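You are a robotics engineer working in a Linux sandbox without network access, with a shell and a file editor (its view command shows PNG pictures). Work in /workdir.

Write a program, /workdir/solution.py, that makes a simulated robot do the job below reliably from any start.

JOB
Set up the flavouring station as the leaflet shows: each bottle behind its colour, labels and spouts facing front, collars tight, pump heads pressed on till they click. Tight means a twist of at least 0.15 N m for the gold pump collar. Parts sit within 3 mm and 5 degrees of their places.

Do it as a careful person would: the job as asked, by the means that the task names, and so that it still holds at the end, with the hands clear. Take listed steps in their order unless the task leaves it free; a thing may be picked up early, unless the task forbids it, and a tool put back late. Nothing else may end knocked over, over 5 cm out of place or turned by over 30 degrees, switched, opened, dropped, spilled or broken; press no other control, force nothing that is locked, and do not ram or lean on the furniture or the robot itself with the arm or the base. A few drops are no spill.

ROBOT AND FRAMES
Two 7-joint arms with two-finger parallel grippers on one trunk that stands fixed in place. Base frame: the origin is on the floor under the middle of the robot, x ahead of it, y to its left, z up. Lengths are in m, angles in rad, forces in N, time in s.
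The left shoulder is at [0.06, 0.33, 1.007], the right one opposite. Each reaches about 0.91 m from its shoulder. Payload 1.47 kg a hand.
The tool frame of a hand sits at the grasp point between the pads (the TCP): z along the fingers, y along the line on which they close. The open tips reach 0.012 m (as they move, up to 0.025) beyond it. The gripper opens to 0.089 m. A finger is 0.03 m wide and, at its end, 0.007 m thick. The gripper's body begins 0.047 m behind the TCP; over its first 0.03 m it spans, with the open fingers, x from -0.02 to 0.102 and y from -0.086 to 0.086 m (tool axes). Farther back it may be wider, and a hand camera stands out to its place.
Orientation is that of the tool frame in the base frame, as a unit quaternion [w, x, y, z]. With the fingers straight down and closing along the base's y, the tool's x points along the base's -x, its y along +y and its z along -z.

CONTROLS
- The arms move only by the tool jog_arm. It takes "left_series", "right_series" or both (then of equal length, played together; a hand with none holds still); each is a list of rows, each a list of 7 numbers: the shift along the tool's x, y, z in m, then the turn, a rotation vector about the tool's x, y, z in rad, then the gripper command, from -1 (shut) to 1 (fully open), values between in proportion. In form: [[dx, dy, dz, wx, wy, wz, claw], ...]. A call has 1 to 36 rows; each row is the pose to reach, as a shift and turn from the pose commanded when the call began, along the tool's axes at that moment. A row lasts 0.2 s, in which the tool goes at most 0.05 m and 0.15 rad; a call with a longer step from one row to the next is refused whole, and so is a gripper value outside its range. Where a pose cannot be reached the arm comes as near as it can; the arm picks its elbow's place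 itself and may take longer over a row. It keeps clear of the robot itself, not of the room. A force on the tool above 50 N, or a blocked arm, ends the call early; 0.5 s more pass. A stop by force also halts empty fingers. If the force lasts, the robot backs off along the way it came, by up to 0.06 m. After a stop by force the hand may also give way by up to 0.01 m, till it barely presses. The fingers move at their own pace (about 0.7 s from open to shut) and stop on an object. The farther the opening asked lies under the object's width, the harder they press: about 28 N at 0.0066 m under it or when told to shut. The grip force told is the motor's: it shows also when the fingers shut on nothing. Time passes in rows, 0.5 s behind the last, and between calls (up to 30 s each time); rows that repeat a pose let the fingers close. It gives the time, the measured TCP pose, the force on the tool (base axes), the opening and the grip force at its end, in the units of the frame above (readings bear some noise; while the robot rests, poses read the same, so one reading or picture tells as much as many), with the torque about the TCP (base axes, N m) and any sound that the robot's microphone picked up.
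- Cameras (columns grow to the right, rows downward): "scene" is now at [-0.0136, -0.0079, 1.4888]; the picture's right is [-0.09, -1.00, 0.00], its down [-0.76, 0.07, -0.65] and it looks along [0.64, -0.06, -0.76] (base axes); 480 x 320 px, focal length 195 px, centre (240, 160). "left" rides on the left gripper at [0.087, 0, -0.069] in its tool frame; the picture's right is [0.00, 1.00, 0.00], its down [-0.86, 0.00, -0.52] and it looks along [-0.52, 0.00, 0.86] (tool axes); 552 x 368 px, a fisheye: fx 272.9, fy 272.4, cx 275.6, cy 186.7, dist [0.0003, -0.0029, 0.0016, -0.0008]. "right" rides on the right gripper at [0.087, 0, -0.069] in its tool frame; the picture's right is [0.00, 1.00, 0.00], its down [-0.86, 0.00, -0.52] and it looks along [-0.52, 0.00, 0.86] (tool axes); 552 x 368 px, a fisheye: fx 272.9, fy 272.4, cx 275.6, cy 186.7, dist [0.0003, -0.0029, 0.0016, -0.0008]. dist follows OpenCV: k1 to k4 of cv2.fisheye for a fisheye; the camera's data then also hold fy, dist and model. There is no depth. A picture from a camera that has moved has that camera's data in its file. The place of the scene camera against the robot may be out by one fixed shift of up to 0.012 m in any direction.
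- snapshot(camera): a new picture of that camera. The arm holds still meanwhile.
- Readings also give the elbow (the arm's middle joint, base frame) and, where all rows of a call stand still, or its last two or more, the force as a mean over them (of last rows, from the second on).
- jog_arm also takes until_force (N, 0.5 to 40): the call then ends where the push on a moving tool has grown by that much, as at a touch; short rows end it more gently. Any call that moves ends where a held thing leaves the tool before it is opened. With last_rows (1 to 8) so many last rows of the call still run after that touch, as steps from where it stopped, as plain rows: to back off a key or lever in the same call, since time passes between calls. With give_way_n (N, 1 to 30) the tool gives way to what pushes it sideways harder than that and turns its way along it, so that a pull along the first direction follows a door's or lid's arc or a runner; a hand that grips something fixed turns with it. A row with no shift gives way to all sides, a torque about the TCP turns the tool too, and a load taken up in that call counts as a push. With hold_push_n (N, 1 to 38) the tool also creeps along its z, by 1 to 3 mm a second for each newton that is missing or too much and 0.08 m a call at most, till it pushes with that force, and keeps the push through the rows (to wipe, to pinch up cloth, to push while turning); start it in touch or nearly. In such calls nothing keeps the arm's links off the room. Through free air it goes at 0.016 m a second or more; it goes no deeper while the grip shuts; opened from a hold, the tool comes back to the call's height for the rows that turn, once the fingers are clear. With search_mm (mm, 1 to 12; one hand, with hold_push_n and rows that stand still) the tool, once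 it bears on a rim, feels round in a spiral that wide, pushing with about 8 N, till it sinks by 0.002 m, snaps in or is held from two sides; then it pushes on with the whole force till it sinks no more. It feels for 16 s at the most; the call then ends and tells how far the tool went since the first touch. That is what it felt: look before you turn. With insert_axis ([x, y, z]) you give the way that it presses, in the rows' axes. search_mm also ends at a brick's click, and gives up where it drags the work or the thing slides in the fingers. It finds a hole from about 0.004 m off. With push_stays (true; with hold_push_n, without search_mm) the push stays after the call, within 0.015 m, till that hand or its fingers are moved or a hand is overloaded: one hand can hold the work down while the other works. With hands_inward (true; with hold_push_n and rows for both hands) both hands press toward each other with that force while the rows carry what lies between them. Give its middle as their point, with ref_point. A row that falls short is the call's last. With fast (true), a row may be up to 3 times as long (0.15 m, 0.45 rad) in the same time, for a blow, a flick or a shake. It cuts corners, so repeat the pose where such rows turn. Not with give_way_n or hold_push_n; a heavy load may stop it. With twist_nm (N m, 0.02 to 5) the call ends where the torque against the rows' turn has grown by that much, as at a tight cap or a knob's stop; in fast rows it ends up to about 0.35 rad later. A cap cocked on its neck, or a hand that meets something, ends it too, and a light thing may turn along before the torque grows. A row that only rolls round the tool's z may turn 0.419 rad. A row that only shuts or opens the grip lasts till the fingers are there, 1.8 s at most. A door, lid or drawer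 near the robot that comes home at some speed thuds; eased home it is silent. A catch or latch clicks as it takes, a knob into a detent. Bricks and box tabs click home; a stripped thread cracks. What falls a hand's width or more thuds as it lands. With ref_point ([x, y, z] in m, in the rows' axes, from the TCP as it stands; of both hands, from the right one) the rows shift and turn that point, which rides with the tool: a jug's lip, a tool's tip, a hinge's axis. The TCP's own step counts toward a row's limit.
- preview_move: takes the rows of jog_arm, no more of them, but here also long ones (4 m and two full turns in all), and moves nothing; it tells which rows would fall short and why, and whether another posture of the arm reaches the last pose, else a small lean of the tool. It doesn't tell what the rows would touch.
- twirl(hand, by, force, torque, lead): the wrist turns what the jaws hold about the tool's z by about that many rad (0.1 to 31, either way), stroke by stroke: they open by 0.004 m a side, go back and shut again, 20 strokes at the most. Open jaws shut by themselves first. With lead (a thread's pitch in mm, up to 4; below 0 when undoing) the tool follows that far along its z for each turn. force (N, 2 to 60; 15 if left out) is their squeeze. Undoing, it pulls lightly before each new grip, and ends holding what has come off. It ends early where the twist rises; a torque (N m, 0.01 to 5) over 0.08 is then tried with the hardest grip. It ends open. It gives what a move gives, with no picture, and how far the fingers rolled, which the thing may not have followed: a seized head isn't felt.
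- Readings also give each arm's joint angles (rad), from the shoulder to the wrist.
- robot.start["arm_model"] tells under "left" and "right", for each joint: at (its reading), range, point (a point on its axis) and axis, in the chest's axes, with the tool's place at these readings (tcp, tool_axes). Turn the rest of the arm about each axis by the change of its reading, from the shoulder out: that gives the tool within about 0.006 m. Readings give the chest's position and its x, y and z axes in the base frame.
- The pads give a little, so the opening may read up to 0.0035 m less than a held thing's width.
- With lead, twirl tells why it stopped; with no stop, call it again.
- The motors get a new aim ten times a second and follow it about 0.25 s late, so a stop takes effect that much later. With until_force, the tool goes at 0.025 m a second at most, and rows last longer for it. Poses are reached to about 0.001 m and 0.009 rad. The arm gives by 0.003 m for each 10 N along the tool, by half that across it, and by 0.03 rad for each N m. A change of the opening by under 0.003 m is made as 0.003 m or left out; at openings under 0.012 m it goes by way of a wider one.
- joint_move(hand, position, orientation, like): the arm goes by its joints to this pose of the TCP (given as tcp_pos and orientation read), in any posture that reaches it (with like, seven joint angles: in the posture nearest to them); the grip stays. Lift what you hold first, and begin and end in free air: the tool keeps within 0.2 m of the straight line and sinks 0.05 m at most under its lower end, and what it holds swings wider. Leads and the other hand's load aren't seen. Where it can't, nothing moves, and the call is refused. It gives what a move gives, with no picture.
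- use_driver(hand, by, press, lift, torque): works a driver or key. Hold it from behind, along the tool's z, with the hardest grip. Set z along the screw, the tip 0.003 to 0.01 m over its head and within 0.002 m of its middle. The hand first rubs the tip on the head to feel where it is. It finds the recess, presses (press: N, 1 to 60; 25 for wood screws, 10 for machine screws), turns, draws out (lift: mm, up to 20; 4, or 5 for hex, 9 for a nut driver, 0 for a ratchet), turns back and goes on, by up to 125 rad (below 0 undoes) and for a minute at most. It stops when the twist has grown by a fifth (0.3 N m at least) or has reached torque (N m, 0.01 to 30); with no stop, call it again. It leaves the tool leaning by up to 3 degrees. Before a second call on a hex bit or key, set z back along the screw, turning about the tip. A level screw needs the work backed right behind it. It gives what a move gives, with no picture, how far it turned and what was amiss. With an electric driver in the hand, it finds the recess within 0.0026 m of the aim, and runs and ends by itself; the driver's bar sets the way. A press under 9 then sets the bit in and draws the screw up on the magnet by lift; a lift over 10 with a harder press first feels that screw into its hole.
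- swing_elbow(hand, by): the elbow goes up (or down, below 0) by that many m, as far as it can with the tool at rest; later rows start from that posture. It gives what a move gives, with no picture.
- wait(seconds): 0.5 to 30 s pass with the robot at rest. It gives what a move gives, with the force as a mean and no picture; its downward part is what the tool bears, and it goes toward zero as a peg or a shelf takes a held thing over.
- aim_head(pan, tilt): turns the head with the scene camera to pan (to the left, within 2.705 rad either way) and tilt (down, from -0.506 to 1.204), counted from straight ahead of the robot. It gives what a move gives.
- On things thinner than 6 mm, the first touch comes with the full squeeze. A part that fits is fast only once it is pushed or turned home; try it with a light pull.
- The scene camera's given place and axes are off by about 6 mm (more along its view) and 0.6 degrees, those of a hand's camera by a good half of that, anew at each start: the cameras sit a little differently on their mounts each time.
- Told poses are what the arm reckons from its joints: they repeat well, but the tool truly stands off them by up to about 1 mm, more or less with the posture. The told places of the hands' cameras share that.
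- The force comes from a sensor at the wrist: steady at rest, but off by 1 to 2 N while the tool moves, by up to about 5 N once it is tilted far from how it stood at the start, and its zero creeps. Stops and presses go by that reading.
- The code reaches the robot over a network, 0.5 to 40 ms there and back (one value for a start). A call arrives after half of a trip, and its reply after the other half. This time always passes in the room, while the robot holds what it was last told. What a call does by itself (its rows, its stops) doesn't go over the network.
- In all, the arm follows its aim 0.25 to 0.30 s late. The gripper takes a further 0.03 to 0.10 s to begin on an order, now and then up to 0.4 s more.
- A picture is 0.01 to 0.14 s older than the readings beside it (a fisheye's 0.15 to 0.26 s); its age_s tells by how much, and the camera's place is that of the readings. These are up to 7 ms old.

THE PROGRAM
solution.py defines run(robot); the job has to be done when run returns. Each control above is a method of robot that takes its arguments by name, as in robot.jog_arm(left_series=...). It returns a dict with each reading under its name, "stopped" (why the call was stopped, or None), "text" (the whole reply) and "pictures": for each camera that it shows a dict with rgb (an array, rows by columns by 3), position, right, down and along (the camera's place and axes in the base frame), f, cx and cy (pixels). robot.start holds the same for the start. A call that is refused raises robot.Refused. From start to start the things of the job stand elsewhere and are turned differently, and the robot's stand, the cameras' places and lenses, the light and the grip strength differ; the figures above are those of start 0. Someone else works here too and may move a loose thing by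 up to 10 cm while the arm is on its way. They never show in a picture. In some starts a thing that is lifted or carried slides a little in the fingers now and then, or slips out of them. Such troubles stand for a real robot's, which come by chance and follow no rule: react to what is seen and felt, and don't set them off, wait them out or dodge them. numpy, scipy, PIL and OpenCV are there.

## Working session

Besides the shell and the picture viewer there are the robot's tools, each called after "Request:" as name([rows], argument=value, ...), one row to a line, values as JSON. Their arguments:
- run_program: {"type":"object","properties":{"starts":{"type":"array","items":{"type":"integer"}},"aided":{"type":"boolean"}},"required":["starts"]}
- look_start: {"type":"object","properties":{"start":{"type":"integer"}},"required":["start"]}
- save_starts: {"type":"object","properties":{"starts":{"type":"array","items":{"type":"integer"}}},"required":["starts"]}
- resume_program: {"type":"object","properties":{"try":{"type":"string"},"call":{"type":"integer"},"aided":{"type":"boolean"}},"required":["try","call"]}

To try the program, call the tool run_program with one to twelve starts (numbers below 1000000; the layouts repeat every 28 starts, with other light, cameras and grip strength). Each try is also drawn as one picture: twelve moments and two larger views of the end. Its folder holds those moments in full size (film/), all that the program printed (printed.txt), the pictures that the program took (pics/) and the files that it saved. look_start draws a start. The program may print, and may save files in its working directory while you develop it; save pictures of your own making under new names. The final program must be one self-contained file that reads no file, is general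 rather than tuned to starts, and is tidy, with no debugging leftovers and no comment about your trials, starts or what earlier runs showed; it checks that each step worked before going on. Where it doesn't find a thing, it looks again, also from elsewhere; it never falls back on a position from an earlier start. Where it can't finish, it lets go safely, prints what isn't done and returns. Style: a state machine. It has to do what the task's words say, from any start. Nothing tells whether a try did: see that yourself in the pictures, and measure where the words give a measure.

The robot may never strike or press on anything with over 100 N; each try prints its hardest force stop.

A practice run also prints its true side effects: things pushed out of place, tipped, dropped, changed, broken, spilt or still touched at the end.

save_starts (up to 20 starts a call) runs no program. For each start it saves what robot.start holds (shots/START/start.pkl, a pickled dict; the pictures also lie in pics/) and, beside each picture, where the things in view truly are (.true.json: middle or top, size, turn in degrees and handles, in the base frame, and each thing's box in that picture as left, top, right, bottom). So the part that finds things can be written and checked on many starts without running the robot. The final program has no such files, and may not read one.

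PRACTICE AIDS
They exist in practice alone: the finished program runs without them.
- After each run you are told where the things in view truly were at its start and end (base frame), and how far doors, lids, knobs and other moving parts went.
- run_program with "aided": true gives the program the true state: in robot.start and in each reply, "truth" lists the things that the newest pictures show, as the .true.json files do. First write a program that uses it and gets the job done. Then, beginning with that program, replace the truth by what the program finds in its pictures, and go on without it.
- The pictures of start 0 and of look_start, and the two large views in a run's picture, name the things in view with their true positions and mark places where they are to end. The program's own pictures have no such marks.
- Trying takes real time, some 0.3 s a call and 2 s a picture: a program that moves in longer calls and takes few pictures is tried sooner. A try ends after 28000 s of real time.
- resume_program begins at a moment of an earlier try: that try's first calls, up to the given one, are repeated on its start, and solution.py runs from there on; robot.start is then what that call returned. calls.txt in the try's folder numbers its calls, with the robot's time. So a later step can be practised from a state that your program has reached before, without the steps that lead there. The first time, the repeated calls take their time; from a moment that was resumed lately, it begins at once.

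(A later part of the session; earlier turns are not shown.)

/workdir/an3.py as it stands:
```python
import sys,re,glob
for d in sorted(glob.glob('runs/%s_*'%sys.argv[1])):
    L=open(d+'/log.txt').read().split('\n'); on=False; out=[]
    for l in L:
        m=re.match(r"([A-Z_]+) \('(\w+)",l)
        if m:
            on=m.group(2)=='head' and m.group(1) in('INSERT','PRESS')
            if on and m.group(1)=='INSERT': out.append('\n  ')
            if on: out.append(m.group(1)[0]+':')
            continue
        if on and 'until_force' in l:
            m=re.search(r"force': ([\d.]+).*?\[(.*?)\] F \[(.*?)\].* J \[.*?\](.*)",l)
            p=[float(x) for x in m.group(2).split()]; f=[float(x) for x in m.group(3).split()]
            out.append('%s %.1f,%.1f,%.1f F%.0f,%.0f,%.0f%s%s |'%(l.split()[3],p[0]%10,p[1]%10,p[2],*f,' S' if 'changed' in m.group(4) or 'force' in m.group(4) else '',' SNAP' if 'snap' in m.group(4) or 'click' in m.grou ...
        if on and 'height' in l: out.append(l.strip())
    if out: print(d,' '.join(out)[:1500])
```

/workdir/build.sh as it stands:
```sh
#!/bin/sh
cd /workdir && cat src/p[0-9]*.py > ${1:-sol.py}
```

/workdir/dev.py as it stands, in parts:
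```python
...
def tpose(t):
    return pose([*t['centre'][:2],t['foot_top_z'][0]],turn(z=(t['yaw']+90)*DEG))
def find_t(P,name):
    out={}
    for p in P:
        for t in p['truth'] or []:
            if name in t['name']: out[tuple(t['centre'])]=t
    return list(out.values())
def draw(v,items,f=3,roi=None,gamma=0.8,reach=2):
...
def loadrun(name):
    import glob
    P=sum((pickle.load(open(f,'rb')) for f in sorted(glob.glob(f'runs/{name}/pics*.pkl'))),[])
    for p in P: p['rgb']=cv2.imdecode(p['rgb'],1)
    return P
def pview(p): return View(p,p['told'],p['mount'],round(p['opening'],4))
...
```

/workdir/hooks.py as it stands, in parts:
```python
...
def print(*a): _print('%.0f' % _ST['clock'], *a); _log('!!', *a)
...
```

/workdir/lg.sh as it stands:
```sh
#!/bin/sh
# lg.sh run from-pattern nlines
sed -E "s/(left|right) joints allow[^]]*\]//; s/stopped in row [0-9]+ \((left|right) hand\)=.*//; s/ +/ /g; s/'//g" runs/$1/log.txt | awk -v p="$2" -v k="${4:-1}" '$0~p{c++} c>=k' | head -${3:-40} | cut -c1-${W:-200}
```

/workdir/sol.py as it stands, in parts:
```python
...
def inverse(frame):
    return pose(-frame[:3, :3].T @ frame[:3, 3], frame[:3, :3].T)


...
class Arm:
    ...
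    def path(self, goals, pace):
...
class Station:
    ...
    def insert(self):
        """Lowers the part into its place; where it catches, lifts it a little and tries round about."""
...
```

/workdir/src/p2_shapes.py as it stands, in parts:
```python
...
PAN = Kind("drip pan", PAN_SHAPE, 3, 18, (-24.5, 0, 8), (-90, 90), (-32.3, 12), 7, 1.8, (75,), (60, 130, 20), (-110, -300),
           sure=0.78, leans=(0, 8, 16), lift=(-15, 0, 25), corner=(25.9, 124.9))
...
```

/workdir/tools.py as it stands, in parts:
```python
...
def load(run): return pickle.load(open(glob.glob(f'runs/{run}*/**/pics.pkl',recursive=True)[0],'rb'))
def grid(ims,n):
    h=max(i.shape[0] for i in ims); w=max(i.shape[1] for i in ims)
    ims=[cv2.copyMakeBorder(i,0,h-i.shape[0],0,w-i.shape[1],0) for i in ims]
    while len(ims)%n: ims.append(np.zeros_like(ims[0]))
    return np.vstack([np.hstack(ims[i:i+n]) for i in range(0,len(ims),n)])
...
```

```bash
cd /workdir
cat runs/017_start12/printed.txt; n=$(grep -n 'binds' runs/017_start12/log.txt | head -1 | cut -d: -f1); sed -n "$((n-42)),$((n+45))p" runs/017_start12/log.txt | sed -E "s/(left|right) joints allow[^]]*\]//; s/ +/ /g; s/ J \[[^]]*\]//; s/stopped \(.*//; s/stopped in row [0-9]+ \((left|right) hand\)=.*//" | cut -c1-150
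```

```text
1293 tighten: the collar binds before it is down
1322 tighten: the collar binds before it is down
1354 tighten: the collar binds before it is down
1385 tighten: the collar binds before it is down
done 18 of 18 clock 1857.7
 share 0.97
 carried [-0.1 0.4 -0.1] dyaw 14.0 tilt 0.2/0
 #809 1248.3 join l n=0 [732.9 7.6 974.4] F [ 0.2 -0.5 -0.7] T 0.08 -0.02 0.04 op 35.6 
 #810 pic 87
 share 0.95
 target [0.3 0.5 9. ] [ 0. -0. 8.6] dyaw -25.1 tilt 0.0/0
INSERT ('collar', 'blue')
 #811 1250.4 jog_ l n=7 [772.9 8.1 984.3] F [-0.2 -0.3 -0.5] T 0.03 -0.05 0.02 op 35.6 
 #812 1254.0 jog_ l n=15 {'until_force': 3.5} [773.1 8.5 940.2] F [ 0. -0.2 -0.4] T 0.03 -0.02 0.02 op 35.6 
 #813 1258.3 jog_ l n=19 {'until_force': 3.5} [772.7 8.1 917.9] F [-0.2 -0.3 0.1] T 0.05 -0.07 0.04 op 35.6 stopped in row 
 height 0.1
REGRIP ('collar', 'blue')
 #814 1259.4 jog_ l n=2 [772.7 8.1 917.9] F [ 0. -0.2 -0.4] T 0.03 -0.03 0.02 op 47.9 
 #815 1261.0 jog_ l n=5 [772.9 8.5 967.6] F [ 0. -0.3 -0.5] T 0.04 -0.04 0.03 op 47.9 
LOCATE ('collar', 'blue')
 #816 1263.9 join l n=0 [728.2 54.8 980.5] F [ 0. -0.5 -0.2] T 0.07 -0.02 0.04 op 47.9 
 #817 1265.0 join l n=0 [683.8 100.4 994.9] F [ 0.1 0.1 -0.3] T 0.01 -0.01 0.02 op 47.9 
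 #818 1267.0 join l n=0 [ 596.5 193. 1023.1] F [ 0.1 -0.3 -0.2] T 0.05 0.01 0.02 op 47.9 
 #819 1268.2 join l n=0 [ 508.4 287.2 1051.8] F [ 0.4 -0.1 -0.1] T 0.03 0.06 0.02 op 47.9 
 #820 1269.3 join l n=0 [ 420.1 379.5 1080.2] F [ 0. -0.3 -0.4] T 0.05 -0.01 0.03 op 47.9 
 #821 1271.4 join r n=0 [ 504.4 -299. 1045.6] F [-0.2 0.9 0.6] T -0.13 0.02 -0.08 op 39.6 
 #822 1273.3 join r n=0 [ 590.3 -218.6 1011.7] F [-0.8 1.1 0.4] T -0.16 -0.08 -0.11 op 39.6 
 #823 1275.3 join r n=0 [ 674.6 -138.2 977.6] F [-0.9 0.9 0.2] T -0.13 -0.09 -0.12 op 39.6 
 #824 1276.4 join r n=0 [716.9 -98.4 961.1] F [-1.4 1.1 0.1] T -0.15 -0.18 -0.17 op 39.6 
 #825 1277.7 join r n=0 [759.5 -58.2 943.8] F [-1.1 2.1 0.3] T -0.24 -0.13 -0.16 op 39.6 
 #826 1279.6 jog_ r n=2 [759.5 -57.5 943.5] F [-1.6 1.3 0. ] T -0.16 -0.19 -0.16 op 47.5 
 #827 pic 88
 share 0.79
 part collar [0.1 0.9 0.6] dyaw 14.0 tilt 0.0/0 right tilt 50 yaw 75
CLOSE_IN ('collar', 'blue')
 #828 1280.7 join r n=0 [774.6 -4.9 961.7] F [-2.1 1.3 -0.1] T -0.14 -0.18 -0.28 op 47.5 
 #829 pic 89
 share 0.91
 seen [ 1.2 -1.6 0.9] dyaw 14.0 tilt 0.0/0
GRASP ('collar', 'blue')
 #830 1282.0 jog_ r n=3 [775.4 -6.4 957.4] F [-2. 1.5 0. ] T -0.14 -0.18 -0.28 op 47.5 
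 #831 1284.7 jog_ r n=11 {'until_force': 6} [775.4 -6.5 916.2] F [-1.7 1.7 0.1] T -0.18 -0.15 -0.26 op 47.5 
TIGHTEN ('collar', 'blue')
 #832 1285.9 jog_ r n=3 [775.4 -6.5 916.4] F [-1.7 1.7 0. ] T -0.17 -0.15 -0.26 op 47.5 
 #833 1287.3 jog_ r n=2 [775.4 -6.4 916.4] F [-1.9 1.7 0.3] T -0.15 -0.17 -0.25 op 36.0 
 #834 1290.8 jog_ r n=17 {'twist_nm': 0.2} [767.9 -1.7 916.1] F [-0.8 1.5 2.1] T -0.32 0.06 -0.22 op 36.0 stopped in row 9 (right hand): the torque gr
 #835 1292.9 jog_ r n=8 {'twist_nm': 0.5} [774.7 -7.3 916. ] F [-2. 1.7 0.3] T -0.22 -0.19 -0.28 op 36.0 
!! tighten: the collar binds before it is down
RECOVER ('collar', 'blue')
 #836 1294.1 jog_ r n=2 [774.8 -6.4 915.8] F [-1.9 1.6 0. ] T -0.15 -0.17 -0.28 op 47.9 
 #837 1295.7 jog_ r n=5 [774.9 -6.8 966.3] F [-1.6 1.6 -0.2] T -0.13 -0.14 -0.24 op 47.9 
CHECK_STAND ('collar', 'blue')
 #838 1296.9 join r n=0 [744.1 10. 964.8] F [-1.3 1.4 0.1] T -0.15 -0.10 -0.22 op 47.9 
 #839 1298.0 join r n=0 [713.3 27.8 962.9] F [-1.1 1.4 0.3] T -0.18 -0.08 -0.21 op 47.9 
 #840 1299.3 join r n=0 [681.8 44.8 961.9] F [-0.7 1.6 0.5] T -0.19 -0.02 -0.19 op 47.9 
 #841 1300.6 join r n=0 [651.8 60.5 959.9] F [0. 0.9 0.6] T -0.14 0.06 -0.11 op 47.9 
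 #842 1301.4 join r n=0 [651.7 61.5 944.2] F [-0.3 1.6 0.8] T -0.21 0.04 -0.17 op 47.9 
 #843 1302.8 jog_ r n=2 [651.4 61.4 943.7] F [-0.5 1.4 0.7] T -0.19 0.01 -0.17 op 88.9 
 #844 pic 90
 share 0.92
 stand [-0.1 0.6 -0.3] dyaw -0.1 tilt 0.0/0
CHOOSE ('collar', 'blue')
LOCATE ('collar', 'blue')
 #845 1305.9 join r n=0 [678.7 30.5 943.7] F [-0.8 1.3 0.4] T -0.19 -0.05 -0.18 op 88.9 
 #846 1307.0 join r n=0 [706.6 0.4 943.3] F [-1.2 1.1 0.3] T -0.17 -0.11 -0.17 op 88.9 
 #847 1308.1 join r n=0 [733.5 -29.4 943.4] F [-1. 1.5 0.1] T -0.18 -0.12 -0.15 op 88.9 
 #848 1309.3 join r n=0 [761. -60.4 942.8] F [-1.5 1.3 -0.1] T -0.15 -0.17 -0.17 op 88.9 
 #849 1310.6 jog_ r n=2 [761. -60.3 943.3] F [-1.4 1.4 -0.3] T -0.14 -0.17 -0.16 op 48.2 
 #850 pic 91
 share 0.73
 part collar [ 0.5 -1.4 0.6] dyaw 14.0 tilt 0.0/0 right tilt 50 yaw 75
CLOSE_IN ('collar', 'blue')
 #851 1311.7 join r n=0 [774.3 -5.8 961.4] F [-2.1 1.9 0. ] T -0.18 -0.19 -0.30 op 48.2 
 #852 pic 92
 share 0.93
 seen [-0.2 0.7 1.3] dyaw 14.0 tilt 0.0/0
GRASP ('collar', 'blue')
 #853 1313.0 jog_ r n=3 [774. -4.2 957.4] F [-2. 1.7 -0.1] T -0.16 -0.18 -0.29 op 48.2 
 #854 1315.5 jog_ r n=10 {'until_force': 6} [773.8 -4.3 917.3] F [-1.9 1.7 0.1] T -0.18 -0.16 -0.28 op 48.2 
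TIGHTEN ('collar', 'blue')
 #855 1316.7 jog_ r n=3 [774.1 -4.3 916.2] F [-1.7 1.7 0. ] T -0.17 -0.14 -0.26 op 48.2 
 #856 1317.9 jog_ r n=2 [774.3 -4.4 916.3] F [-1.7 1.5 0.2] T -0.16 -0.13 -0.27 op 36.0 
 #857 1320.5 jog_ r n=17 {'twist_nm': 0.2} [767.5 -1. 916.3] F [ 1.6 -0.5 1.9] T -0.56 -0.04 -0.21 op 36.0 stopped in row 9 (right hand): the torque g
 #858 1322.5 jog_ r n=7 {'twist_nm': 0.5} [775.1 -4.5 915.9] F [-1.8 1.8 -0.1] T -0.24 -0.20 -0.30 op 36.0 
!! tighten: the collar binds before it is down
RECOVER ('collar', 'blue')
 #859 1323.7 jog_ r n=2 [775. -4.4 916. ] F [-2. 1.7 -0.1] T -0.16 -0.18 -0.29 op 47.9 
 #860 1325.2 jog_ r n=5 [775.5 -4.5 966.7] F [-1.8 1.7 -0.2] T -0.14 -0.18 -0.28 op 47.9 
CHECK_STAND ('collar', 'blue')
 #861 1326.6 join r n=0 [744.3 12.4 964.7] F [-1.4 1.6 0.3] T -0.19 -0.11 -0.24 op 47.9 
 #862 1327.6 join r n=0 [713.6 28.2 963.9] F [-1. 1.6 0.2] T -0.18 -0.08 -0.21 op 47.9 
 #863 1328.8 join r n=0 [683. 44.2 962. ] F [-0.8 1.7 0.8] T -0.22 0.00 -0.21 op 47.9 
 #864 1330.2 join r n=0 [651.1 61.5 960.6] F [-0.5 1.5 0.9] T -0.21 0.04 -0.17 op 47.9 
```

```bash
cd /workdir && python3 - <<'E'
import pickle,json,glob,numpy as np
s=pickle.load(open('shots/0/start.pkl','rb'))
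m=s['arm_model']['left']; print(m['range']); print(s['arm_model']['right']['range'])
import collections
from dev import *
for n in ['017_start12','017_start32','017_start43','017_start56','017_start69','017_start57','017_start82']:
    P=loadrun(n); T={}
    for p in P[:12]:
        for t in p['truth'] or []: T.setdefault((t['name'][:14],tuple(np.round(t['centre'],2))),t)
    st=[t for t in T.values() if 'stand' in t['name']][0]['centre']
    print(n,st,[ (t['name'][:9],int(round(1e3*(t['centre'][0]-st[0]))),int(round(1e3*(t['centre'][1]-st[1])))) for t in T.values()])
print(list(T.values())[0])
E
```

```text
[[-3.05433, 3.05433], [-2.02458, 2.05949], [-3.05433, 3.05433], [-0.05236, 3.15905], [-3.05433, 3.05433], [-1.65806, 3.10669], [-3.05433, 3.05433]]
[[-3.05433, 3.05433], [-2.02458, 2.05949], [-3.05433, 3.05433], [-0.05236, 3.15905], [-3.05433, 3.05433], [-1.65806, 3.10669], [-3.05433, 3.05433]]
017_start12 [0.74, 0.105, 0.773] [('oak syrup', 0, 0), ('square ca', -29, 423), ('square mi', -28, 347), ('square ch', -27, 271), ('square bl', -26, 195), ('dip tube ', -22, -249), ('dip tube ', -22, -319), ('dip tube ', -22, -389), ('dip tube ', -22, -459), ('black dri', -92, -354), ('steel dri', -203, -326), ('gold pump', -101, 422), ('gold pump', -100, 346), ('gold pump', -99, 270), ('gold pump', -98, 194), ('black pum', -169, 421)]
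017_start32 [0.64, 0.055, 0.773] [('oak syrup', 0, 0), ('square ca', -23, 419), ('square mi', -23, 343), ('square ch', -23, 267), ('square bl', -23, 191), ('dip tube ', -15, -200), ('dip tube ', -15, -270), ('dip tube ', -15, -340), ('dip tube ', -15, -410), ('black dri', -85, -305), ('steel dri', -163, -305), ('gold pump', -95, 419), ('gold pump', -95, 343), ('gold pump', -95, 267), ('gold pump', -95, 191), ('black pum', -162, 419), ('black dri', -58, -319)]
017_start43 [0.69, -0.045, 0.773] [('oak syrup', 0, 0), ('square ca', -44, 427), ('square mi', -42, 351), ('square ch', -39, 275), ('square bl', -37, 199), ('dip tube ', -25, -206), ('dip tube ', -27, -276), ('dip tube ', -28, -346), ('dip tube ', -29, -416), ('black dri', -97, -310), ('steel dri', -175, -308), ('gold pump', -116, 424), ('gold pump', -114, 348), ('gold pump', -111, 273), ('gold pump', -109, 197), ('black pum', -183, 423)]
017_start56 [0.64, -0.095, 0.773] [('oak syrup', 0, 0), ('square ca', -23, 419), ('square mi', -23, 343), ('square ch', -23, 267), ('square bl', -23, 191), ('dip tube ', -15, -200), ('dip tube ', -15, -270), ('dip tube ', -15, -340), ('dip tube ', -15, -410), ('black dri', -85, -305), ('steel dri', -163, -305), ('gold pump', -95, 419), ('gold pump', -95, 343), ('gold pump', -95, 267), ('gold pump', -95, 191), ('black pum', -162, 419)]
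017_start69 [0.732, 0.056, 0.773] [('oak syrup', 0, 0), ('square ca', -30, 434), ('square mi', -30, 358), ('square ch', -30, 282), ('square bl', -29, 206), ('dip tube ', -7, -201), ('dip tube ', -7, -271), ('dip tube ', -7, -341), ('dip tube ', -7, -411), ('black dri', -77, -306), ('steel dri', -197, -207), ('gold pump', -102, 434), ('gold pump', -102, 358), ('gold pump', -102, 282), ('gold pump', -101, 206), ('black pum', -170, 434)]
017_start57 [0.64, 0.055, 0.773] [('oak syrup', 0, 0), ('square ca', -47, 444), ('square mi', -46, 368), ('square ch', -45, 292), ('square bl', -43, 216), ('dip tube ', -34, -209), ('dip tube ', -31, -279), ('dip tube ', -28, -349), ('dip tube ', -25, -419), ('black dri', -100, -317), ('steel dri', -178, -320), ('gold pump', -119, 442), ('gold pump', -118, 367), ('gold pump', -117, 291), ('gold pump', -115, 215), ('black pum', -186, 441)]
017_start82 [0.64, 0.105, 0.773] [('oak syrup', 0, 0), ('square ca', -23, 419), ('square mi', -23, 343), ('square ch', -23, 267), ('square bl', -23, 191), ('dip tube ', -24, -225), ('dip tube ', -27, -295), ('dip tube ', -30, -364), ('dip tube ', -33, -434), ('black dri', -98, -326), ('steel dri', -176, -323), ('gold pump', -95, 419), ('gold pump', -95, 343), ('gold pump', -95, 267), ('gold pump', -95, 191), ('black pum', -162, 419)]
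{'name': 'oak syrup stand', 'centre': [0.64, 0.105, 0.773], 'size': [0.276, 0.144, 0.046], 'yaw': -90.0, 'tilt': 0, 'foot_top_z': [0.75, 0.796]}
```

```bash
cd /workdir && for f in runs/017_start*/log.txt; do echo -n "${f:9:7} "; grep -E "^  turned|^  part collar" $f | awk '/turned/{printf "%s(%s) ", $2, last} /part collar/{last=$(NF-4) $(NF-2)}'; echo; done; grep -m1 "torque gr" runs/017_start12/log.txt | cut -c1-900; grep -n "#834" runs/017_start12/log.txt | cut -c1-700; sed -n '/#832/,/#835/p' runs/017_start12/log.txt | grep -o 'J \[[^]]*\]'
```

```text
start12 1088(left20) 1087(left20) 1086(left30) 1090(left35) 
start32 1086(left20) 1086(left20) 1086(left20) 1091(right20) 
start43 1088(left20) 1086(right20) 1091(right20) 1087(right20) 
start56 1088(left20) 1087(right20) 1088(right20) 1087(right20) 
start57 
start59 1089(left30) 1090(left30) 1089(left35) 1089(right35) 
start61 1087(left20) 1087(left20) 1085(left20) 1089(right30) 
start63 1092(left30) 1087(left30) 1086(right35) 1085(right30) 
start66 1089(left20) 1088(left20) 1085(left30) 1088(right50) 
start69 1085(left20) 1085(left20) 1089(left30) 1088(right35) 
start72 1087(left35) 1090(right35) 1088(right30) 1087(right30) 
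start82 1088(left20) 1088(left20) 1089(left20) 1088(left20) 
  #518 773.4 jog_ l n=36 {'twist_nm': 0.2} [775.2 202.4 907.8] F [-0.3  0.2  0.3] T 0.01 -0.03 0.01 op 36.0 J [ 0.3  0.8 -0.2  1.2 -0.1  0.9  0.8] stopped in row 5 (left hand): the torque grew by the amount asked; the commanded pose is now the measured one  left joints allow a turn about the tool's z of=[4.189, -2.618] stopped in row 5 (left hand)=the torque grew by the amount asked; the commanded pose is now the measured one
1152:  #834 1290.8 jog_ r n=17 {'twist_nm': 0.2} [767.9  -1.7 916.1] F [-0.8  1.5  2.1] T -0.32 0.06 -0.22 op 36.0 J [ 0.4  0.7  0.1  1.5  0.6  0.  -0.7] stopped in row 9 (right hand): the torque grew by the amount asked; the commanded pose is now the measured one  right joints allow a turn about the tool's z of=[4.189, -3.665] stopped in row 9 (right hand)=the torque grew by the amount asked; the commanded pose is now the measured one
J [-0.   1.   0.5  1.1  0.5  0.8 -1.4]
J [-0.   1.   0.5  1.1  0.5  0.8 -1.4]
J [ 0.4  0.7  0.1  1.5  0.6  0.  -0.7]
J [-0.   1.   0.6  1.1  0.4  0.8 -1.4]
```

```bash
cd /workdir && for s in 56 72 43 66; do echo == $s; awk '/^INSERT \(.head/{on=1} /^CHOOSE/{on=0} on' runs/017_start$s/log.txt | sed -E "s/(left|right) joints allow[^]]*\]//; s/ +/ /g; s/ J \[[^]]*\]//; s/stopped \(.*//; s/stopped in row [0-9]+ \((left|right) hand\)=.*//; s/ T [-0-9. ]+op/ op/; s/'//g" | cut -c1-130 | head -$([ $s = 66 ] && echo 30 || echo 16); done
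```

```text
== 56
INSERT (head, orange)
 #829 1351.9 jog_ l n=7 [674.9 4. 980.9] F [-0.1 0. 0.2] op 23.5 
 #830 1352.8 jog_ l n=2 [673.8 4. 980.8] F [-0.3 0. 0.2] op 23.5 
 #831 1353.8 jog_ l n=2 [674. 4. 980.8] F [ 0.2 -0.2 0.1] op 23.5 
 #832 1358.6 jog_ l n=23 {until_force: 3.5} [675. 4.1 954.8] F [0.1 0.6 0.4] op 23.5 stopped in row 
TAKES_STEM (head, orange)
 #833 1363.2 jog_ l n=20 {until_force: 26} [676.7 4.2 951.7] F [-2.6 2.7 16.5] op 23.5 
 takes True height -1.8
 height -1.8
PRESS (head, orange)
 #834 1365.3 jog_ l n=8 {until_force: 30} [677.6 4.1 950.5] F [-3.2 3.6 22.8] op 23.5 
 #835 1367.7 jog_ l n=9 {until_force: 30} [678.4 3.6 944.9] F [-3.8 3.8 25.8] op 23.5 snap 
 #836 1369.2 jog_ l n=5 [674.7 3.9 945. ] F [0.9 0.2 0.9] op 23.5 
RELEASE (head, orange)
 #837 1370.8 jog_ l n=2 [674.7 3.9 944.9] F [0. 0.2 0.2] op 38.5 
 #838 1372.3 jog_ l n=5 [674.6 4.3 995.1] F [0. 0.3 0.2] op 38.5 
== 72
INSERT (head, orange)
 #1144 1738.8 jog_ l n=7 [772.6 54.1 982.1] F [ 0.5 -0.7 -0.1] op 24.1 
 #1145 1739.8 jog_ l n=2 [773.8 53.8 981.7] F [ 0.3 -0.7 0. ] op 24.1 
 #1146 1740.7 jog_ l n=2 [772.8 53.9 981.7] F [ 0.5 -1.2 0.2] op 24.1 
 #1147 1745.5 jog_ l n=22 {until_force: 3.5} [773. 53.8 956.7] F [ 0.3 -0.4 0.6] op 24.1 stopped in row 
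TAKES_STEM (head, orange)
 #1148 1750.0 jog_ l n=20 {until_force: 26} [774.1 53.6 953.4] F [-1.5 1.4 14.2] op 24.1 
 takes True height -1.6
 height -1.6
PRESS (head, orange)
 #1149 1752.2 jog_ l n=8 {until_force: 30} [774.5 53.8 952.5] F [-3.8 2.5 19.9] op 24.1 
 #1150 1754.5 jog_ l n=9 {until_force: 30} [775.1 53.6 947.9] F [-3.7 2.5 23.1] op 24.1 snap 
 #1151 1756.3 jog_ l n=5 [773.1 53.8 947.9] F [ 1.1 -1. 0.7] op 24.1 
RELEASE (head, orange)
 #1152 1757.4 jog_ l n=2 [772.9 53.6 948.7] F [ 0.7 -1.1 0.3] op 37.7 
 #1153 1759.0 jog_ l n=5 [772.9 53.6 998.2] F [ 0.2 -0.7 0.1] op 37.7 
== 43
INSERT (head, orange)
 #911 1456.5 jog_ l n=7 [725.2 55.5 980.9] F [-0.5 -0.3 -0.7] op 23.9 
 #912 1461.4 jog_ l n=22 {until_force: 3.5} [725.8 56. 954. ] F [-0.3 -0.4 -0.2] op 23.9 stopped in row 
TAKES_STEM (head, orange)
 #913 1465.8 jog_ l n=19 {until_force: 26} [727.1 55.3 947.8] F [-2.6 1. 11. ] op 23.9 snap 
 takes True height -6.2
 height -6.2
PRESS (head, orange)
 #914 1467.8 jog_ l n=3 [725.6 55.7 948.3] F [-0.4 -0.3 -2.6] op 23.9 
RELEASE (head, orange)
 #915 1469.7 jog_ l n=2 [725.6 55.7 948.2] F [-0.5 -0.4 -0.6] op 37.6 
 #916 1471.3 jog_ l n=5 [725.2 56. 998.2] F [-0.3 -0.3 -0.6] op 37.6 
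INSERT (head, green)
 #939 1497.4 jog_ l n=7 [725.4 -8.7 981.2] F [-0.4 -0.1 -0.8] op 23.9 
 #940 1502.2 jog_ l n=23 {until_force: 3.5} [725.8 -9.5 956.3] F [-0.7 -0.4 -0.1] op 23.9 stopped in row 
TAKES_STEM (head, green)
== 66
INSERT (head, orange)
 #959 1480.8 jog_ l n=7 [771.6 203. 981.1] F [ 0.9 -0.1 -0.7] op 24.2 
 #960 1485.4 jog_ l n=23 {until_force: 3.5} [771.9 203. 957.3] F [ 0.7 -0.1 0.1] op 24.2 stopped in row 
TAKES_STEM (head, orange)
 #961 1489.9 jog_ l n=20 {until_force: 26} [773. 202.4 957. ] F [-2.2 0.2 17.3] op 24.2 
 takes False height 3.0
 #962 1491.7 jog_ l n=6 [773.5 203. 962.6] F [ 0.6 0. -0.4] op 24.2 
 #963 1492.6 jog_ l n=2 [773.5 203. 962.9] F [ 0.6 -0.1 -0.4] op 24.2 
 #964 1494.8 jog_ l n=10 {until_force: 3.5} [773.8 203.1 957.2] F [0.4 0. 0.3] op 24.2 stopped in row 
TAKES_STEM (head, orange)
 #965 1499.3 jog_ l n=20 {until_force: 26} [776. 202.9 957.2] F [-2.3 0.5 17.4] op 24.2 
 takes False height 3.2
 #966 1501.0 jog_ l n=6 [770.3 202.9 962.8] F [ 0.9 0.1 -0.5] op 24.2 
 #967 1503.1 jog_ l n=10 {until_force: 3.5} [770.3 203. 957. ] F [ 1.1 -0.1 0.5] op 24.2 stopped in row 
TAKES_STEM (head, orange)
 #968 1507.5 jog_ l n=19 {until_force: 26} [771.8 202.7 956.9] F [-3.1 1.4 18. ] op 24.2 
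 takes False height 2.9
 #969 1509.2 jog_ l n=6 [771.4 205.3 963.3] F [ 1.1 -0.2 -0.6] op 24.2 
 #970 1511.4 jog_ l n=11 {until_force: 3.5} [772. 205.3 957. ] F [ 1. -0.1 -0.1] op 24.2 stopped in row 
TAKES_STEM (head, orange)
 #971 1515.9 jog_ l n=20 {until_force: 26} [773.1 204.8 956.9] F [-3. 1.4 18.1] op 24.2 
 takes False height 2.9
 #972 1517.6 jog_ l n=6 [771.2 200.7 962.8] F [ 0.9 0. -0.4] op 24.2 
 #973 1518.6 jog_ l n=2 [771.8 200.8 962.8] F [ 1.2 -0.3 -0.2] op 24.2 
 #974 1520.7 jog_ l n=10 {until_force: 3.5} [772.5 200.7 957. ] F [1. 0.1 0.6] op 24.2 stopped in row 
TAKES_STEM (head, orange)
 #975 1525.2 jog_ l n=20 {until_force: 26} [773.2 200.7 957.1] F [-2.7 0.2 17.7] op 24.2 
 takes False height 3.1
 #976 1526.9 jog_ l n=6 [774.3 206.7 962.5] F [ 1.2 -0.1 -0.3] op 24.2 
 #977 1527.9 jog_ l n=2 [774.3 206.7 962.6] F [ 1.2 -0.4 -0.4] op 24.2 
```

```bash
cd /workdir && awk '/^INSERT \(.head/{on=1;k++} /^CHOOSE/{on=0} on&&k>=2' runs/017_start66/log.txt | sed -E "s/(left|right) joints allow[^]]*\]//; s/ +/ /g; s/ J \[[^]]*\]//; s/stopped \(.*//; s/stopped in row [0-9]+ \((left|right) hand\)=.*//; s/ T [-0-9. ]+op/ op/; s/'//g" | grep -E "until|INSERT|takes" | cut -c1-130 | head -40; grep -E "^(BRING|INSERT) \(.head|target|carried|lifted|part head" runs/017_start66/log.txt | tail -38 | head -16 | cut -c1-150; python3 an3.py 017 | cut -c1-220
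```

```text
INSERT (head, orange)
 #1037 1622.7 jog_ l n=23 {until_force: 3.5} [775.9 203.6 957.9] F [ 1.2 -0.4 -0.8] op 24.2 stopped in row 
 #1038 1627.3 jog_ l n=20 {until_force: 26} [776.4 203.4 952.4] F [-0.2 0.1 12.5] op 24.2 
 takes True height -2.5
 #1039 1629.4 jog_ l n=8 {until_force: 30} [776.9 203.1 947.8] F [-0.5 0. 15.6] op 24.2 snap 
INSERT (head, green)
 #1065 1661.3 jog_ l n=23 {until_force: 3.5} [774.9 136.8 955.6] F [ 1. 0.1 -0.2] op 24.2 stopped in row 
 #1066 1665.9 jog_ l n=20 {until_force: 26} [776.4 136.7 952.1] F [-1.1 1.3 13.5] op 24.2 
 takes True height -2.9
 #1067 1668.0 jog_ l n=8 {until_force: 30} [776.7 136.5 948.1] F [-2.7 1.8 17.6] op 24.2 snap 
INSERT (head, red)
 #1096 1703.1 jog_ l n=22 {until_force: 3.5} [772.9 69. 958.3] F [ 1.1 -0.1 0.5] op 24.2 stopped in row 
 #1097 1707.7 jog_ l n=20 {until_force: 26} [773.8 68.2 958. ] F [-1.8 0.5 16.9] op 24.2 
 takes False height 3.5
 #1099 1711.5 jog_ l n=11 {until_force: 3.5} [774.3 68.1 958.3] F [ 0.5 -0.2 0. ] op 24.2 stopped in row 
 #1100 1716.0 jog_ l n=20 {until_force: 26} [775.5 68. 958.4] F [-2.5 0.9 17.3] op 24.2 
 takes False height 3.9
 #1102 1720.0 jog_ l n=11 {until_force: 3.5} [770.9 69.2 957.9] F [ 1. -0.2 0.2] op 24.2 stopped in row 
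 #1103 1724.3 jog_ l n=19 {until_force: 26} [772.3 69. 958.4] F [-3. 1.2 16.6] op 24.2 
 takes False height 3.9
 #1105 1728.3 jog_ l n=11 {until_force: 3.5} [772.8 71.1 956. ] F [ 1.3 -0.3 0.7] op 24.2 stopped in row 
 #1106 1732.9 jog_ l n=20 {until_force: 26} [773.7 70.8 952.5] F [-0.1 1.5 12.9] op 24.2 
 takes True height -2.0
 #1107 1735.0 jog_ l n=8 {until_force: 30} [774.4 70.9 947.5] F [-1.4 2. 16. ] op 24.2 snap 
INSERT (head, blue)
 #1137 1772.3 jog_ l n=23 {until_force: 3.5} [772.4 6.2 956.3] F [1. 0.4 0. ] op 24.2 stopped in row 
 #1138 1776.6 jog_ l n=19 {until_force: 26} [773.3 5.6 952.8] F [-0.9 2.8 13.5] op 24.2 
 takes True height -1.8
 #1139 1779.0 jog_ l n=9 {until_force: 30} [773.5 5.5 948.4] F [-2. 3.4 16.4] op 24.2 snap 
  carried [ 0.2 -0.7  1.2] dyaw 29.5 tilt 0.2/0
  target [ 0.  -0.3  9. ] [ 0.1 -1.2  9.8] dyaw -24.6 tilt 0.0/0
  lifted [ 3.  -0.   1.6] dyaw 24.9 tilt 0.3/0
  carried [ 2.7 -1.4  1.6] dyaw 24.4 tilt 0.1/0
  target [ 0.6 -0.6  9. ] [ 1.2 -1.4  9.8] dyaw -20.6 tilt 0.0/0
  lifted [1.6 0.  0.5] dyaw 20.1 tilt 0.2/0
  carried [ 1.9 -1.5  0.6] dyaw 19.5 tilt 0.3/0
  target [-1.4 -0.6  9. ] [-0.4 -0.5  9.8] dyaw -25.6 tilt 0.0/0
  part head [-0.  -0.5  0.8] dyaw 0.4 tilt 0.0/0 left tilt 20 yaw 0
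  lifted [ 1.3 -0.8  0.3] dyaw 0.5 tilt 0.2/0
BRING ('head', 'orange')
  carried [1.5 0.1 0.8] dyaw 0.3 tilt 0.2/0
  target [-2.1 -0.   8. ] [-3.6 -0.9  8.8] dyaw -23.6 tilt 0.0/0
INSERT ('head', 'orange')
  part head [-0.2 -0.1  0.9] dyaw 0.2 tilt 0.0/0 left tilt 20 yaw 0
  lifted [ 1.4 -0.4  1.2] dyaw -0.1 tilt 0.0/0
runs/017_start12 
   I: l 5.2,3.9,953.2 F0,-0,0 S | P: 
   I: l 4.1,6.1,956.6 F0,-0,0 S | P: l 8.2,7.2,950.5 F-4,3,20 | l 8.9,7.1,946.6 F-5,3,24 SNAP | 
   I: l 2.9,1.8,954.2 F0,-0,1 S | P: 
   I: l 0.3,5.5,956.6 F0,-1,0 S | P: l 0.3,6.9,949.9 F-3,3,20 | l 0.3,7.2,945.7 F-3,4,22 SNAP |
runs/017_start32 
   I: l 6.0,4.0,954.0 F0,0,0 S | P: l 8.4,3.8,950.2 F-6,3,25 | l 9.1,3.7,945.0 F-5,3,27 SNAP | 
   I: l 6.6,8.9,955.7 F-0,-0,0 S | P: l 8.9,8.6,946.5 F-4,2,20 SNAP | 
   I: l 6.1,2.8,955.3 F0,-0,0 S | P: l 8.7,2.3,950.2 F-4,2,22 | l 9.4,2.1,945.9 F-5,3,25 SNAP |
runs/017_start43 
   I: l 5.8,6.0,954.0 F-0,-0,-0 S | P: 
   I: l 5.8,0.5,956.3 F-1,-0,-0 S | P: l 7.1,9.9,952.0 F-5,2,21 | l 7.8,9.7,946.9 F-5,2,23 SNAP | 
   I: l 0.4,5.0,955.3 F-1,0,-0 S | P: l 1.9,4.3,947.7 F-3,3,16 SNAP | 
   I: r 4.3,3.8,954.8 F1,0,1 S | P: r 5.8,4.0,946.7 F-3,-1,20 SNAP |
runs/017_start56 
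   I: l 5.0,4.1,954.8 F0,1,0 S | P: l 7.6,4.1,950.5 F-3,4,23 | l 8.4,3.6,944.9 F-4,4,26 SNAP | 
   I: l 5.0,8.3,953.6 F0,0,1 S | P: 
   I: r 4.8,1.1,953.9 F0,-1,-0 S | P: r 7.5,1.3,947.3 F-3,-3,20 SNAP | 
   I: r 4.3,4.2,955.6 F0,-0,-0 S | P: r 7.2,4.5,947.7 F-3,-1,19 SNAP |
runs/017_start59 
   I: l 5.1,2.6,956.3 F0,-1,0 S | P: l 7.6,2.0,952.6 F-3,1,21 | l 8.0,2.2,945.8 F-4,1,23 SNAP | 
   I: l 5.5,7.6,955.6 F-1,-1,0 S | P: l 7.2,7.0,951.8 F-4,1,20 | l 8.0,7.1,950.6 F-5,1,26 | l 8.7,6.9,945.9 F-5,2,29 SNAP | 
   I: l 3.7,2.1,955.8 F-1,-1,0 S | P: l 5.8,1.7,952.2 F-4,1,20 | l 6.6,1.7,950.9 F-5,2,26 | l 7.1,1.3,945.7 F-6,2,28 SNAP | 
   I: l 9.5,7.7,954.9 F0,-1,1 S | P: l 0.7,6.9,946.9 F-3,1,16 SNAP |
runs/017_start61 
   I: l 5.2,3.5,956.3 F1,-0,1 S | P: l 8.5,3.1,952.0 F-2,0,23 | l 9.4,3.0,946.6 F-3,1,26 SNAP | 
   I: l 4.3,7.1,955.4 F1,-0,0 S | P: l 6.6,6.7,948.1 F-2,2,20 SNAP | 
   I: l 6.0,1.6,954.9 F1,-1,1 S | P: l 7.3,1.2,947.6 F-3,1,19 SNAP | 
   I: l 5.8,5.7,956.4 F2,-0,1 S | P: l 7.9,5.5,952.7 F-2,3,22 | l 8.9,5.5,947.1 F-1,2,24 SNAP |
runs/017_start63 
   I: l 4.6,4.4,954.9 F1,-1,1 S | P: 
   I: l 3.8,0.3,956.7 F1,-1,1 S | P: l 5.0,9.5,951.8 F-3,1,20 | l 6.0,9.5,947.2 F-4,1,23 SNAP | 
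   I: l 9.7,4.4,954.9 F1,-1,1 S | P: l 1.1,3.9,947.6 F-3,0,16 SNAP | 
   I: l 8.5,8.4,955.3 F1,-1,1 S | P: l 9.7,8.3,951.5 F-2,2,19 | l 0.0,8.1,946.7 F-3,3,22 SNAP |
runs/017_start66 
   I: l 1.9,3.0,957.3 F1,-0,0 S | 
   I: l 5.9,3.6,957.9 F1,-0,-1 S | P: l 6.9,3.1,947.8 F-0,0,16 SNAP | 
   I: l 4.9,6.8,955.6 F1,0,-0 S | P: l 6.7,6.5,948.1 F-3,2,18 SNAP | 
   I: l 2.9,9.0,958.3 F1,-0,0 S | P: l 4.4,0.9,947.5 F-1,2,16 SNAP | 
   I: l 2.4,6.2,956.3 F1,0,0 S | P: l 3.5,5.5,948.4 F-2,3,16 SNAP |
runs/017_start69 
   I: l 8.5,4.6,954.2 F-0,0,2 S | P: l 0.1,4.3,946.9 F-3,2,19 SNAP | 
   I: l 7.1,9.2,955.8 F0,1,2 S | P: l 7.8,8.7,947.7 F-3,2,19 SNAP | 
   I: l 5.4,3.6,956.1 F-0,0,2 S | P: l 7.0,3.1,952.0 F-5,4,22 | l 7.4,3.2,947.3 F-4,3,24 SNAP |
runs/017_start72 
   I: l 3.0,3.8,956.7 F0,-0,1 S | P: l 4.5,3.8,952.5 F-4,2,20 | l 5.1,3.6,947.9 F-4,2,23 SNAP | 
   I: l 1.9,0.0,957.4 F0,-1,1 S | P: l 3.4,9.7,952.5 F-3,-0,19 | l 4.2,9.3,948.0 F-5,1,23 SNAP | 
   I: l 6.9,3.6,955.9 F1,-0,1 S | P: l 7.9,3.7,950.1 F-2,2,18 | l 7.9,3.6,945.9 F-3,4,22 SNAP | 
   I: r 4.5,4.6,955.4 F-1,-0,2 S | P: r 6.0,4.5,947.4 F-5,-1,19 SNAP |
runs/017_start82 
   I: l 5.4,3.9,955.6 F-0,0,2 S | P: l 8.1,3.2,947.2 F-4,2,22 SNAP | 
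   I: l 6.3,7.3,954.9 F0,1,1 S | P: l 8.8,7.2,946.5 F-4,3,21 SNAP | 
   I: l 6.5,2.8,953.9 F-1,0,1 S | P: l 9.3,1.9,946.0 F-4,2,21 SNAP | 
   I: l 5.3,6.1,954.7 F-1,0,2 S | P: l 7.0,5.5,946.2 F-4,3,20 SNAP |
```

```bash
cd /workdir && cat > an6.py <<'E'
import re,sys,glob,numpy as np
np.set_printoptions(precision=1,suppress=True,linewidth=200)
R={'head':[],'collar':[]}
for f in sum((sorted(glob.glob('runs/%s*/log.txt'%a)) for a in sys.argv[1:]),[]):
    for l in open(f):
        m=re.match(r"BRING \('([a-z ]+)'",l)
        if m: kind=m.group(1)
        v=[np.array(x.split(),float) for x in re.findall(r'\[([^\]]*)\]',l)] if l.startswith(('  target','  carried')) else []
        if l.startswith('  carried'): c=v[0] if v and np.abs(v[0]).max()<20 else np.full(3,np.nan)
        if l.startswith('  target') and kind in R and len(v)==2: R[kind].append(np.r_[v[0][:2],v[1][:2],v[1][:2]-v[0][:2],c[:2],v[1][:2]-c[:2]])
for k,r in R.items():
    r=np.array(r); print(k,len(r),'shift | err fit | err seat | in hand | total'); print(np.nanmean(r,0)); print(np.nanstd(r,0)); print(np.nanmin(r,0)); print(np.nanmax(r,0))
E
python3 an6.py 017; for s in 32 57; do W=120 ./lg.sh 017_start$s "LOCATE" 140 1 | grep -vE "^ #[0-9]+ [0-9.]+ j" | head -44 | tr '\n' ';' | cut -c1-1500; echo; done
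```

```text
head 43 shift | err fit | err seat | in hand | total
[ 0.3 -0.5 -0.2 -0.6 -0.5 -0.1  0.1  0.1 -0.5 -0.2]
[0.8 1.1 0.9 1.  0.8 0.6 1.  0.6 1.7 0.6]
[-2.1 -2.7 -3.6 -3.5 -2.1 -1.6 -1.7 -0.8 -5.1 -1.1]
[2.4 2.6 1.5 1.3 1.3 1.5 1.6 1.  1.3 0.7]
collar 44 shift | err fit | err seat | in hand | total
[-0.  -0.1 -0.1 -0.3 -0.  -0.1  0.2 -0.1 -0.3 -0.2]
[0.7 0.8 0.7 0.7 0.7 0.6 0.9 0.7 1.1 0.8]
[-1.5 -2.1 -1.2 -2.7 -2.  -1.6 -1.2 -1.5 -2.5 -2.3]
[1.5 2.1 1.3 1.3 1.3 1.2 2.7 1.5 1.7 1.4]
LOCATE (drip pan, None); #52 pic 10; share 0.97; part drip pan [0.2 0.7 0.2] dyaw 0.1 tilt 0.0/0 right tilt 20 yaw 90;CLOSE_IN (drip pan, None); #55 pic 11; share 0.01;!! close_in: the drip pan has been moved;RECOVER (drip pan, None);CHECK_STAND (drip pan, None); #63 pic 12; share 0.95; stand [-0.1 0.7 0.3] dyaw 0.0 tilt 0.0/0; #67 pic 13; known [(drip p, [378.0, -334.0])];CHOOSE (drip pan, None);LOCATE (drip pan, None); #73 pic 14; share 0.36;!! locate: the drip pan is not where it was;RECOVER (drip pan, None);CHECK_STAND (drip pan, None); #82 pic 15; share 0.96; stand [-0.1 0.7 0.3] dyaw 0.0 tilt 0.0/0; #88 pic 16; known [(drip p, [584.0, -262.0])];CHOOSE (drip pan, None);LOCATE (drip pan, None); #93 pic 17; share 0.81; part drip pan [ 0.2 1.5 -0.2] dyaw -0.6 tilt 0.0/0 right tilt 21 yaw 90;CLOSE_IN (drip pan, None); #96 pic 18; share 0.42;!! close_in: the drip pan has been moved;RECOVER (drip pan, None);CHECK_STAND (drip pan, None); #104 pic 19; share 0.96; stand [-0.1 0.7 0.3] dyaw 0.0 tilt 0.0/0; #108 pic 20; known [(drip p, [378.0, -344.0])];CHOOSE (drip pan, None);

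LOCATE (drip pan, None); #52 pic 10; share 0.75; part drip pan [-0.3 0.8 -1. ] dyaw 0.3 tilt 0.0/0 right tilt 20 yaw 90;CLOSE_IN (drip pan, None); #55 pic 11; share 0.63;!! close_in: the drip pan has been moved;RECOVER (drip pan, None);CHECK_STAND (drip pan, None); #64 pic 12; share 0.92; stand [ 1. -0.3 -0.5] dyaw -0.0 tilt 0.0/0; #68 pic 13; known [(drip p, [542.0, -262.0])];CHOOSE (drip pan, None);LOCATE (drip pan, None); #73 pic 14; share 0.89; part drip pan [-0.3 0.4 -0.9] dyaw 0.4 tilt 0.0/0 right tilt 20 yaw 90;CLOSE_IN (drip pan, None); #76 pic 15; share 0.68;!! close_in: the drip pan has been moved;RECOVER (drip pan, None);CHECK_STAND (drip pan, None); #85 pic 16; share 0.93; stand [ 1. -0.3 -0.5] dyaw -0.0 tilt 0.0/0; #89 pic 17; known [(drip p, [541.0, -262.0])];CHOOSE (drip pan, None);LOCATE (drip pan, None); #94 pic 18; share 0.81; part drip pan [-0.2 0.7 -1.1] dyaw 0.3 tilt 0.0/0 right tilt 20 yaw 90;CLOSE_IN (drip pan, None); #97 pic 19; share 0.78; seen [-0.8 1.8 -4.3] dyaw 0.6 tilt 0.2/0;GRASP (drip pan, None); #102 pic 20; lifted [ 0. 1.6 -4.6] dyaw 0.4 tilt 0.1/0;BRING (drip pan, None);
```

```bash
cd /workdir && ./build.sh && cat > /tmp/s1.py <<'E'
import sys; sys.path.insert(0,'/workdir')
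from dev import *
ims=[]
for n,idx in (('017_start32',[13,17,18]),('017_start57',[10,11,19])):
    P=loadrun(n)
    for i in idx:
        p=P[i]; v=pview(p); t=find_t([p],'drip pan')
        print(n,i,t and (t[0]['centre'],t[0]['yaw'],t[0]['tilt'],t[0]['foot_top_z']))
        ims.append(cv2.resize(draw(v,[(PAN.solids,inverse(v.camera)@tpose(t[0]),[])] if t else [],f=2),None,fx=.75,fy=.75,interpolation=cv2.INTER_AREA))
cv2.imwrite('v/a.png',grid(ims,2))
E
python3 /tmp/s1.py
```

```text
017_start32 13 ([0.582, -0.264, 0.762], -89.0, 0, [0.754, 0.77])
017_start32 17 ([0.582, -0.264, 0.762], -89.0, 0, [0.754, 0.77])
017_start32 18 ([0.582, -0.264, 0.762], -89.0, 0, [0.754, 0.77])
017_start57 10 ([0.54, -0.262, 0.762], -88.0, 0, [0.754, 0.77])
017_start57 11 ([0.54, -0.262, 0.762], -88.0, 0, [0.754, 0.77])
017_start57 19 ([0.54, -0.262, 0.762], -88.0, 0, [0.754, 0.77])
```

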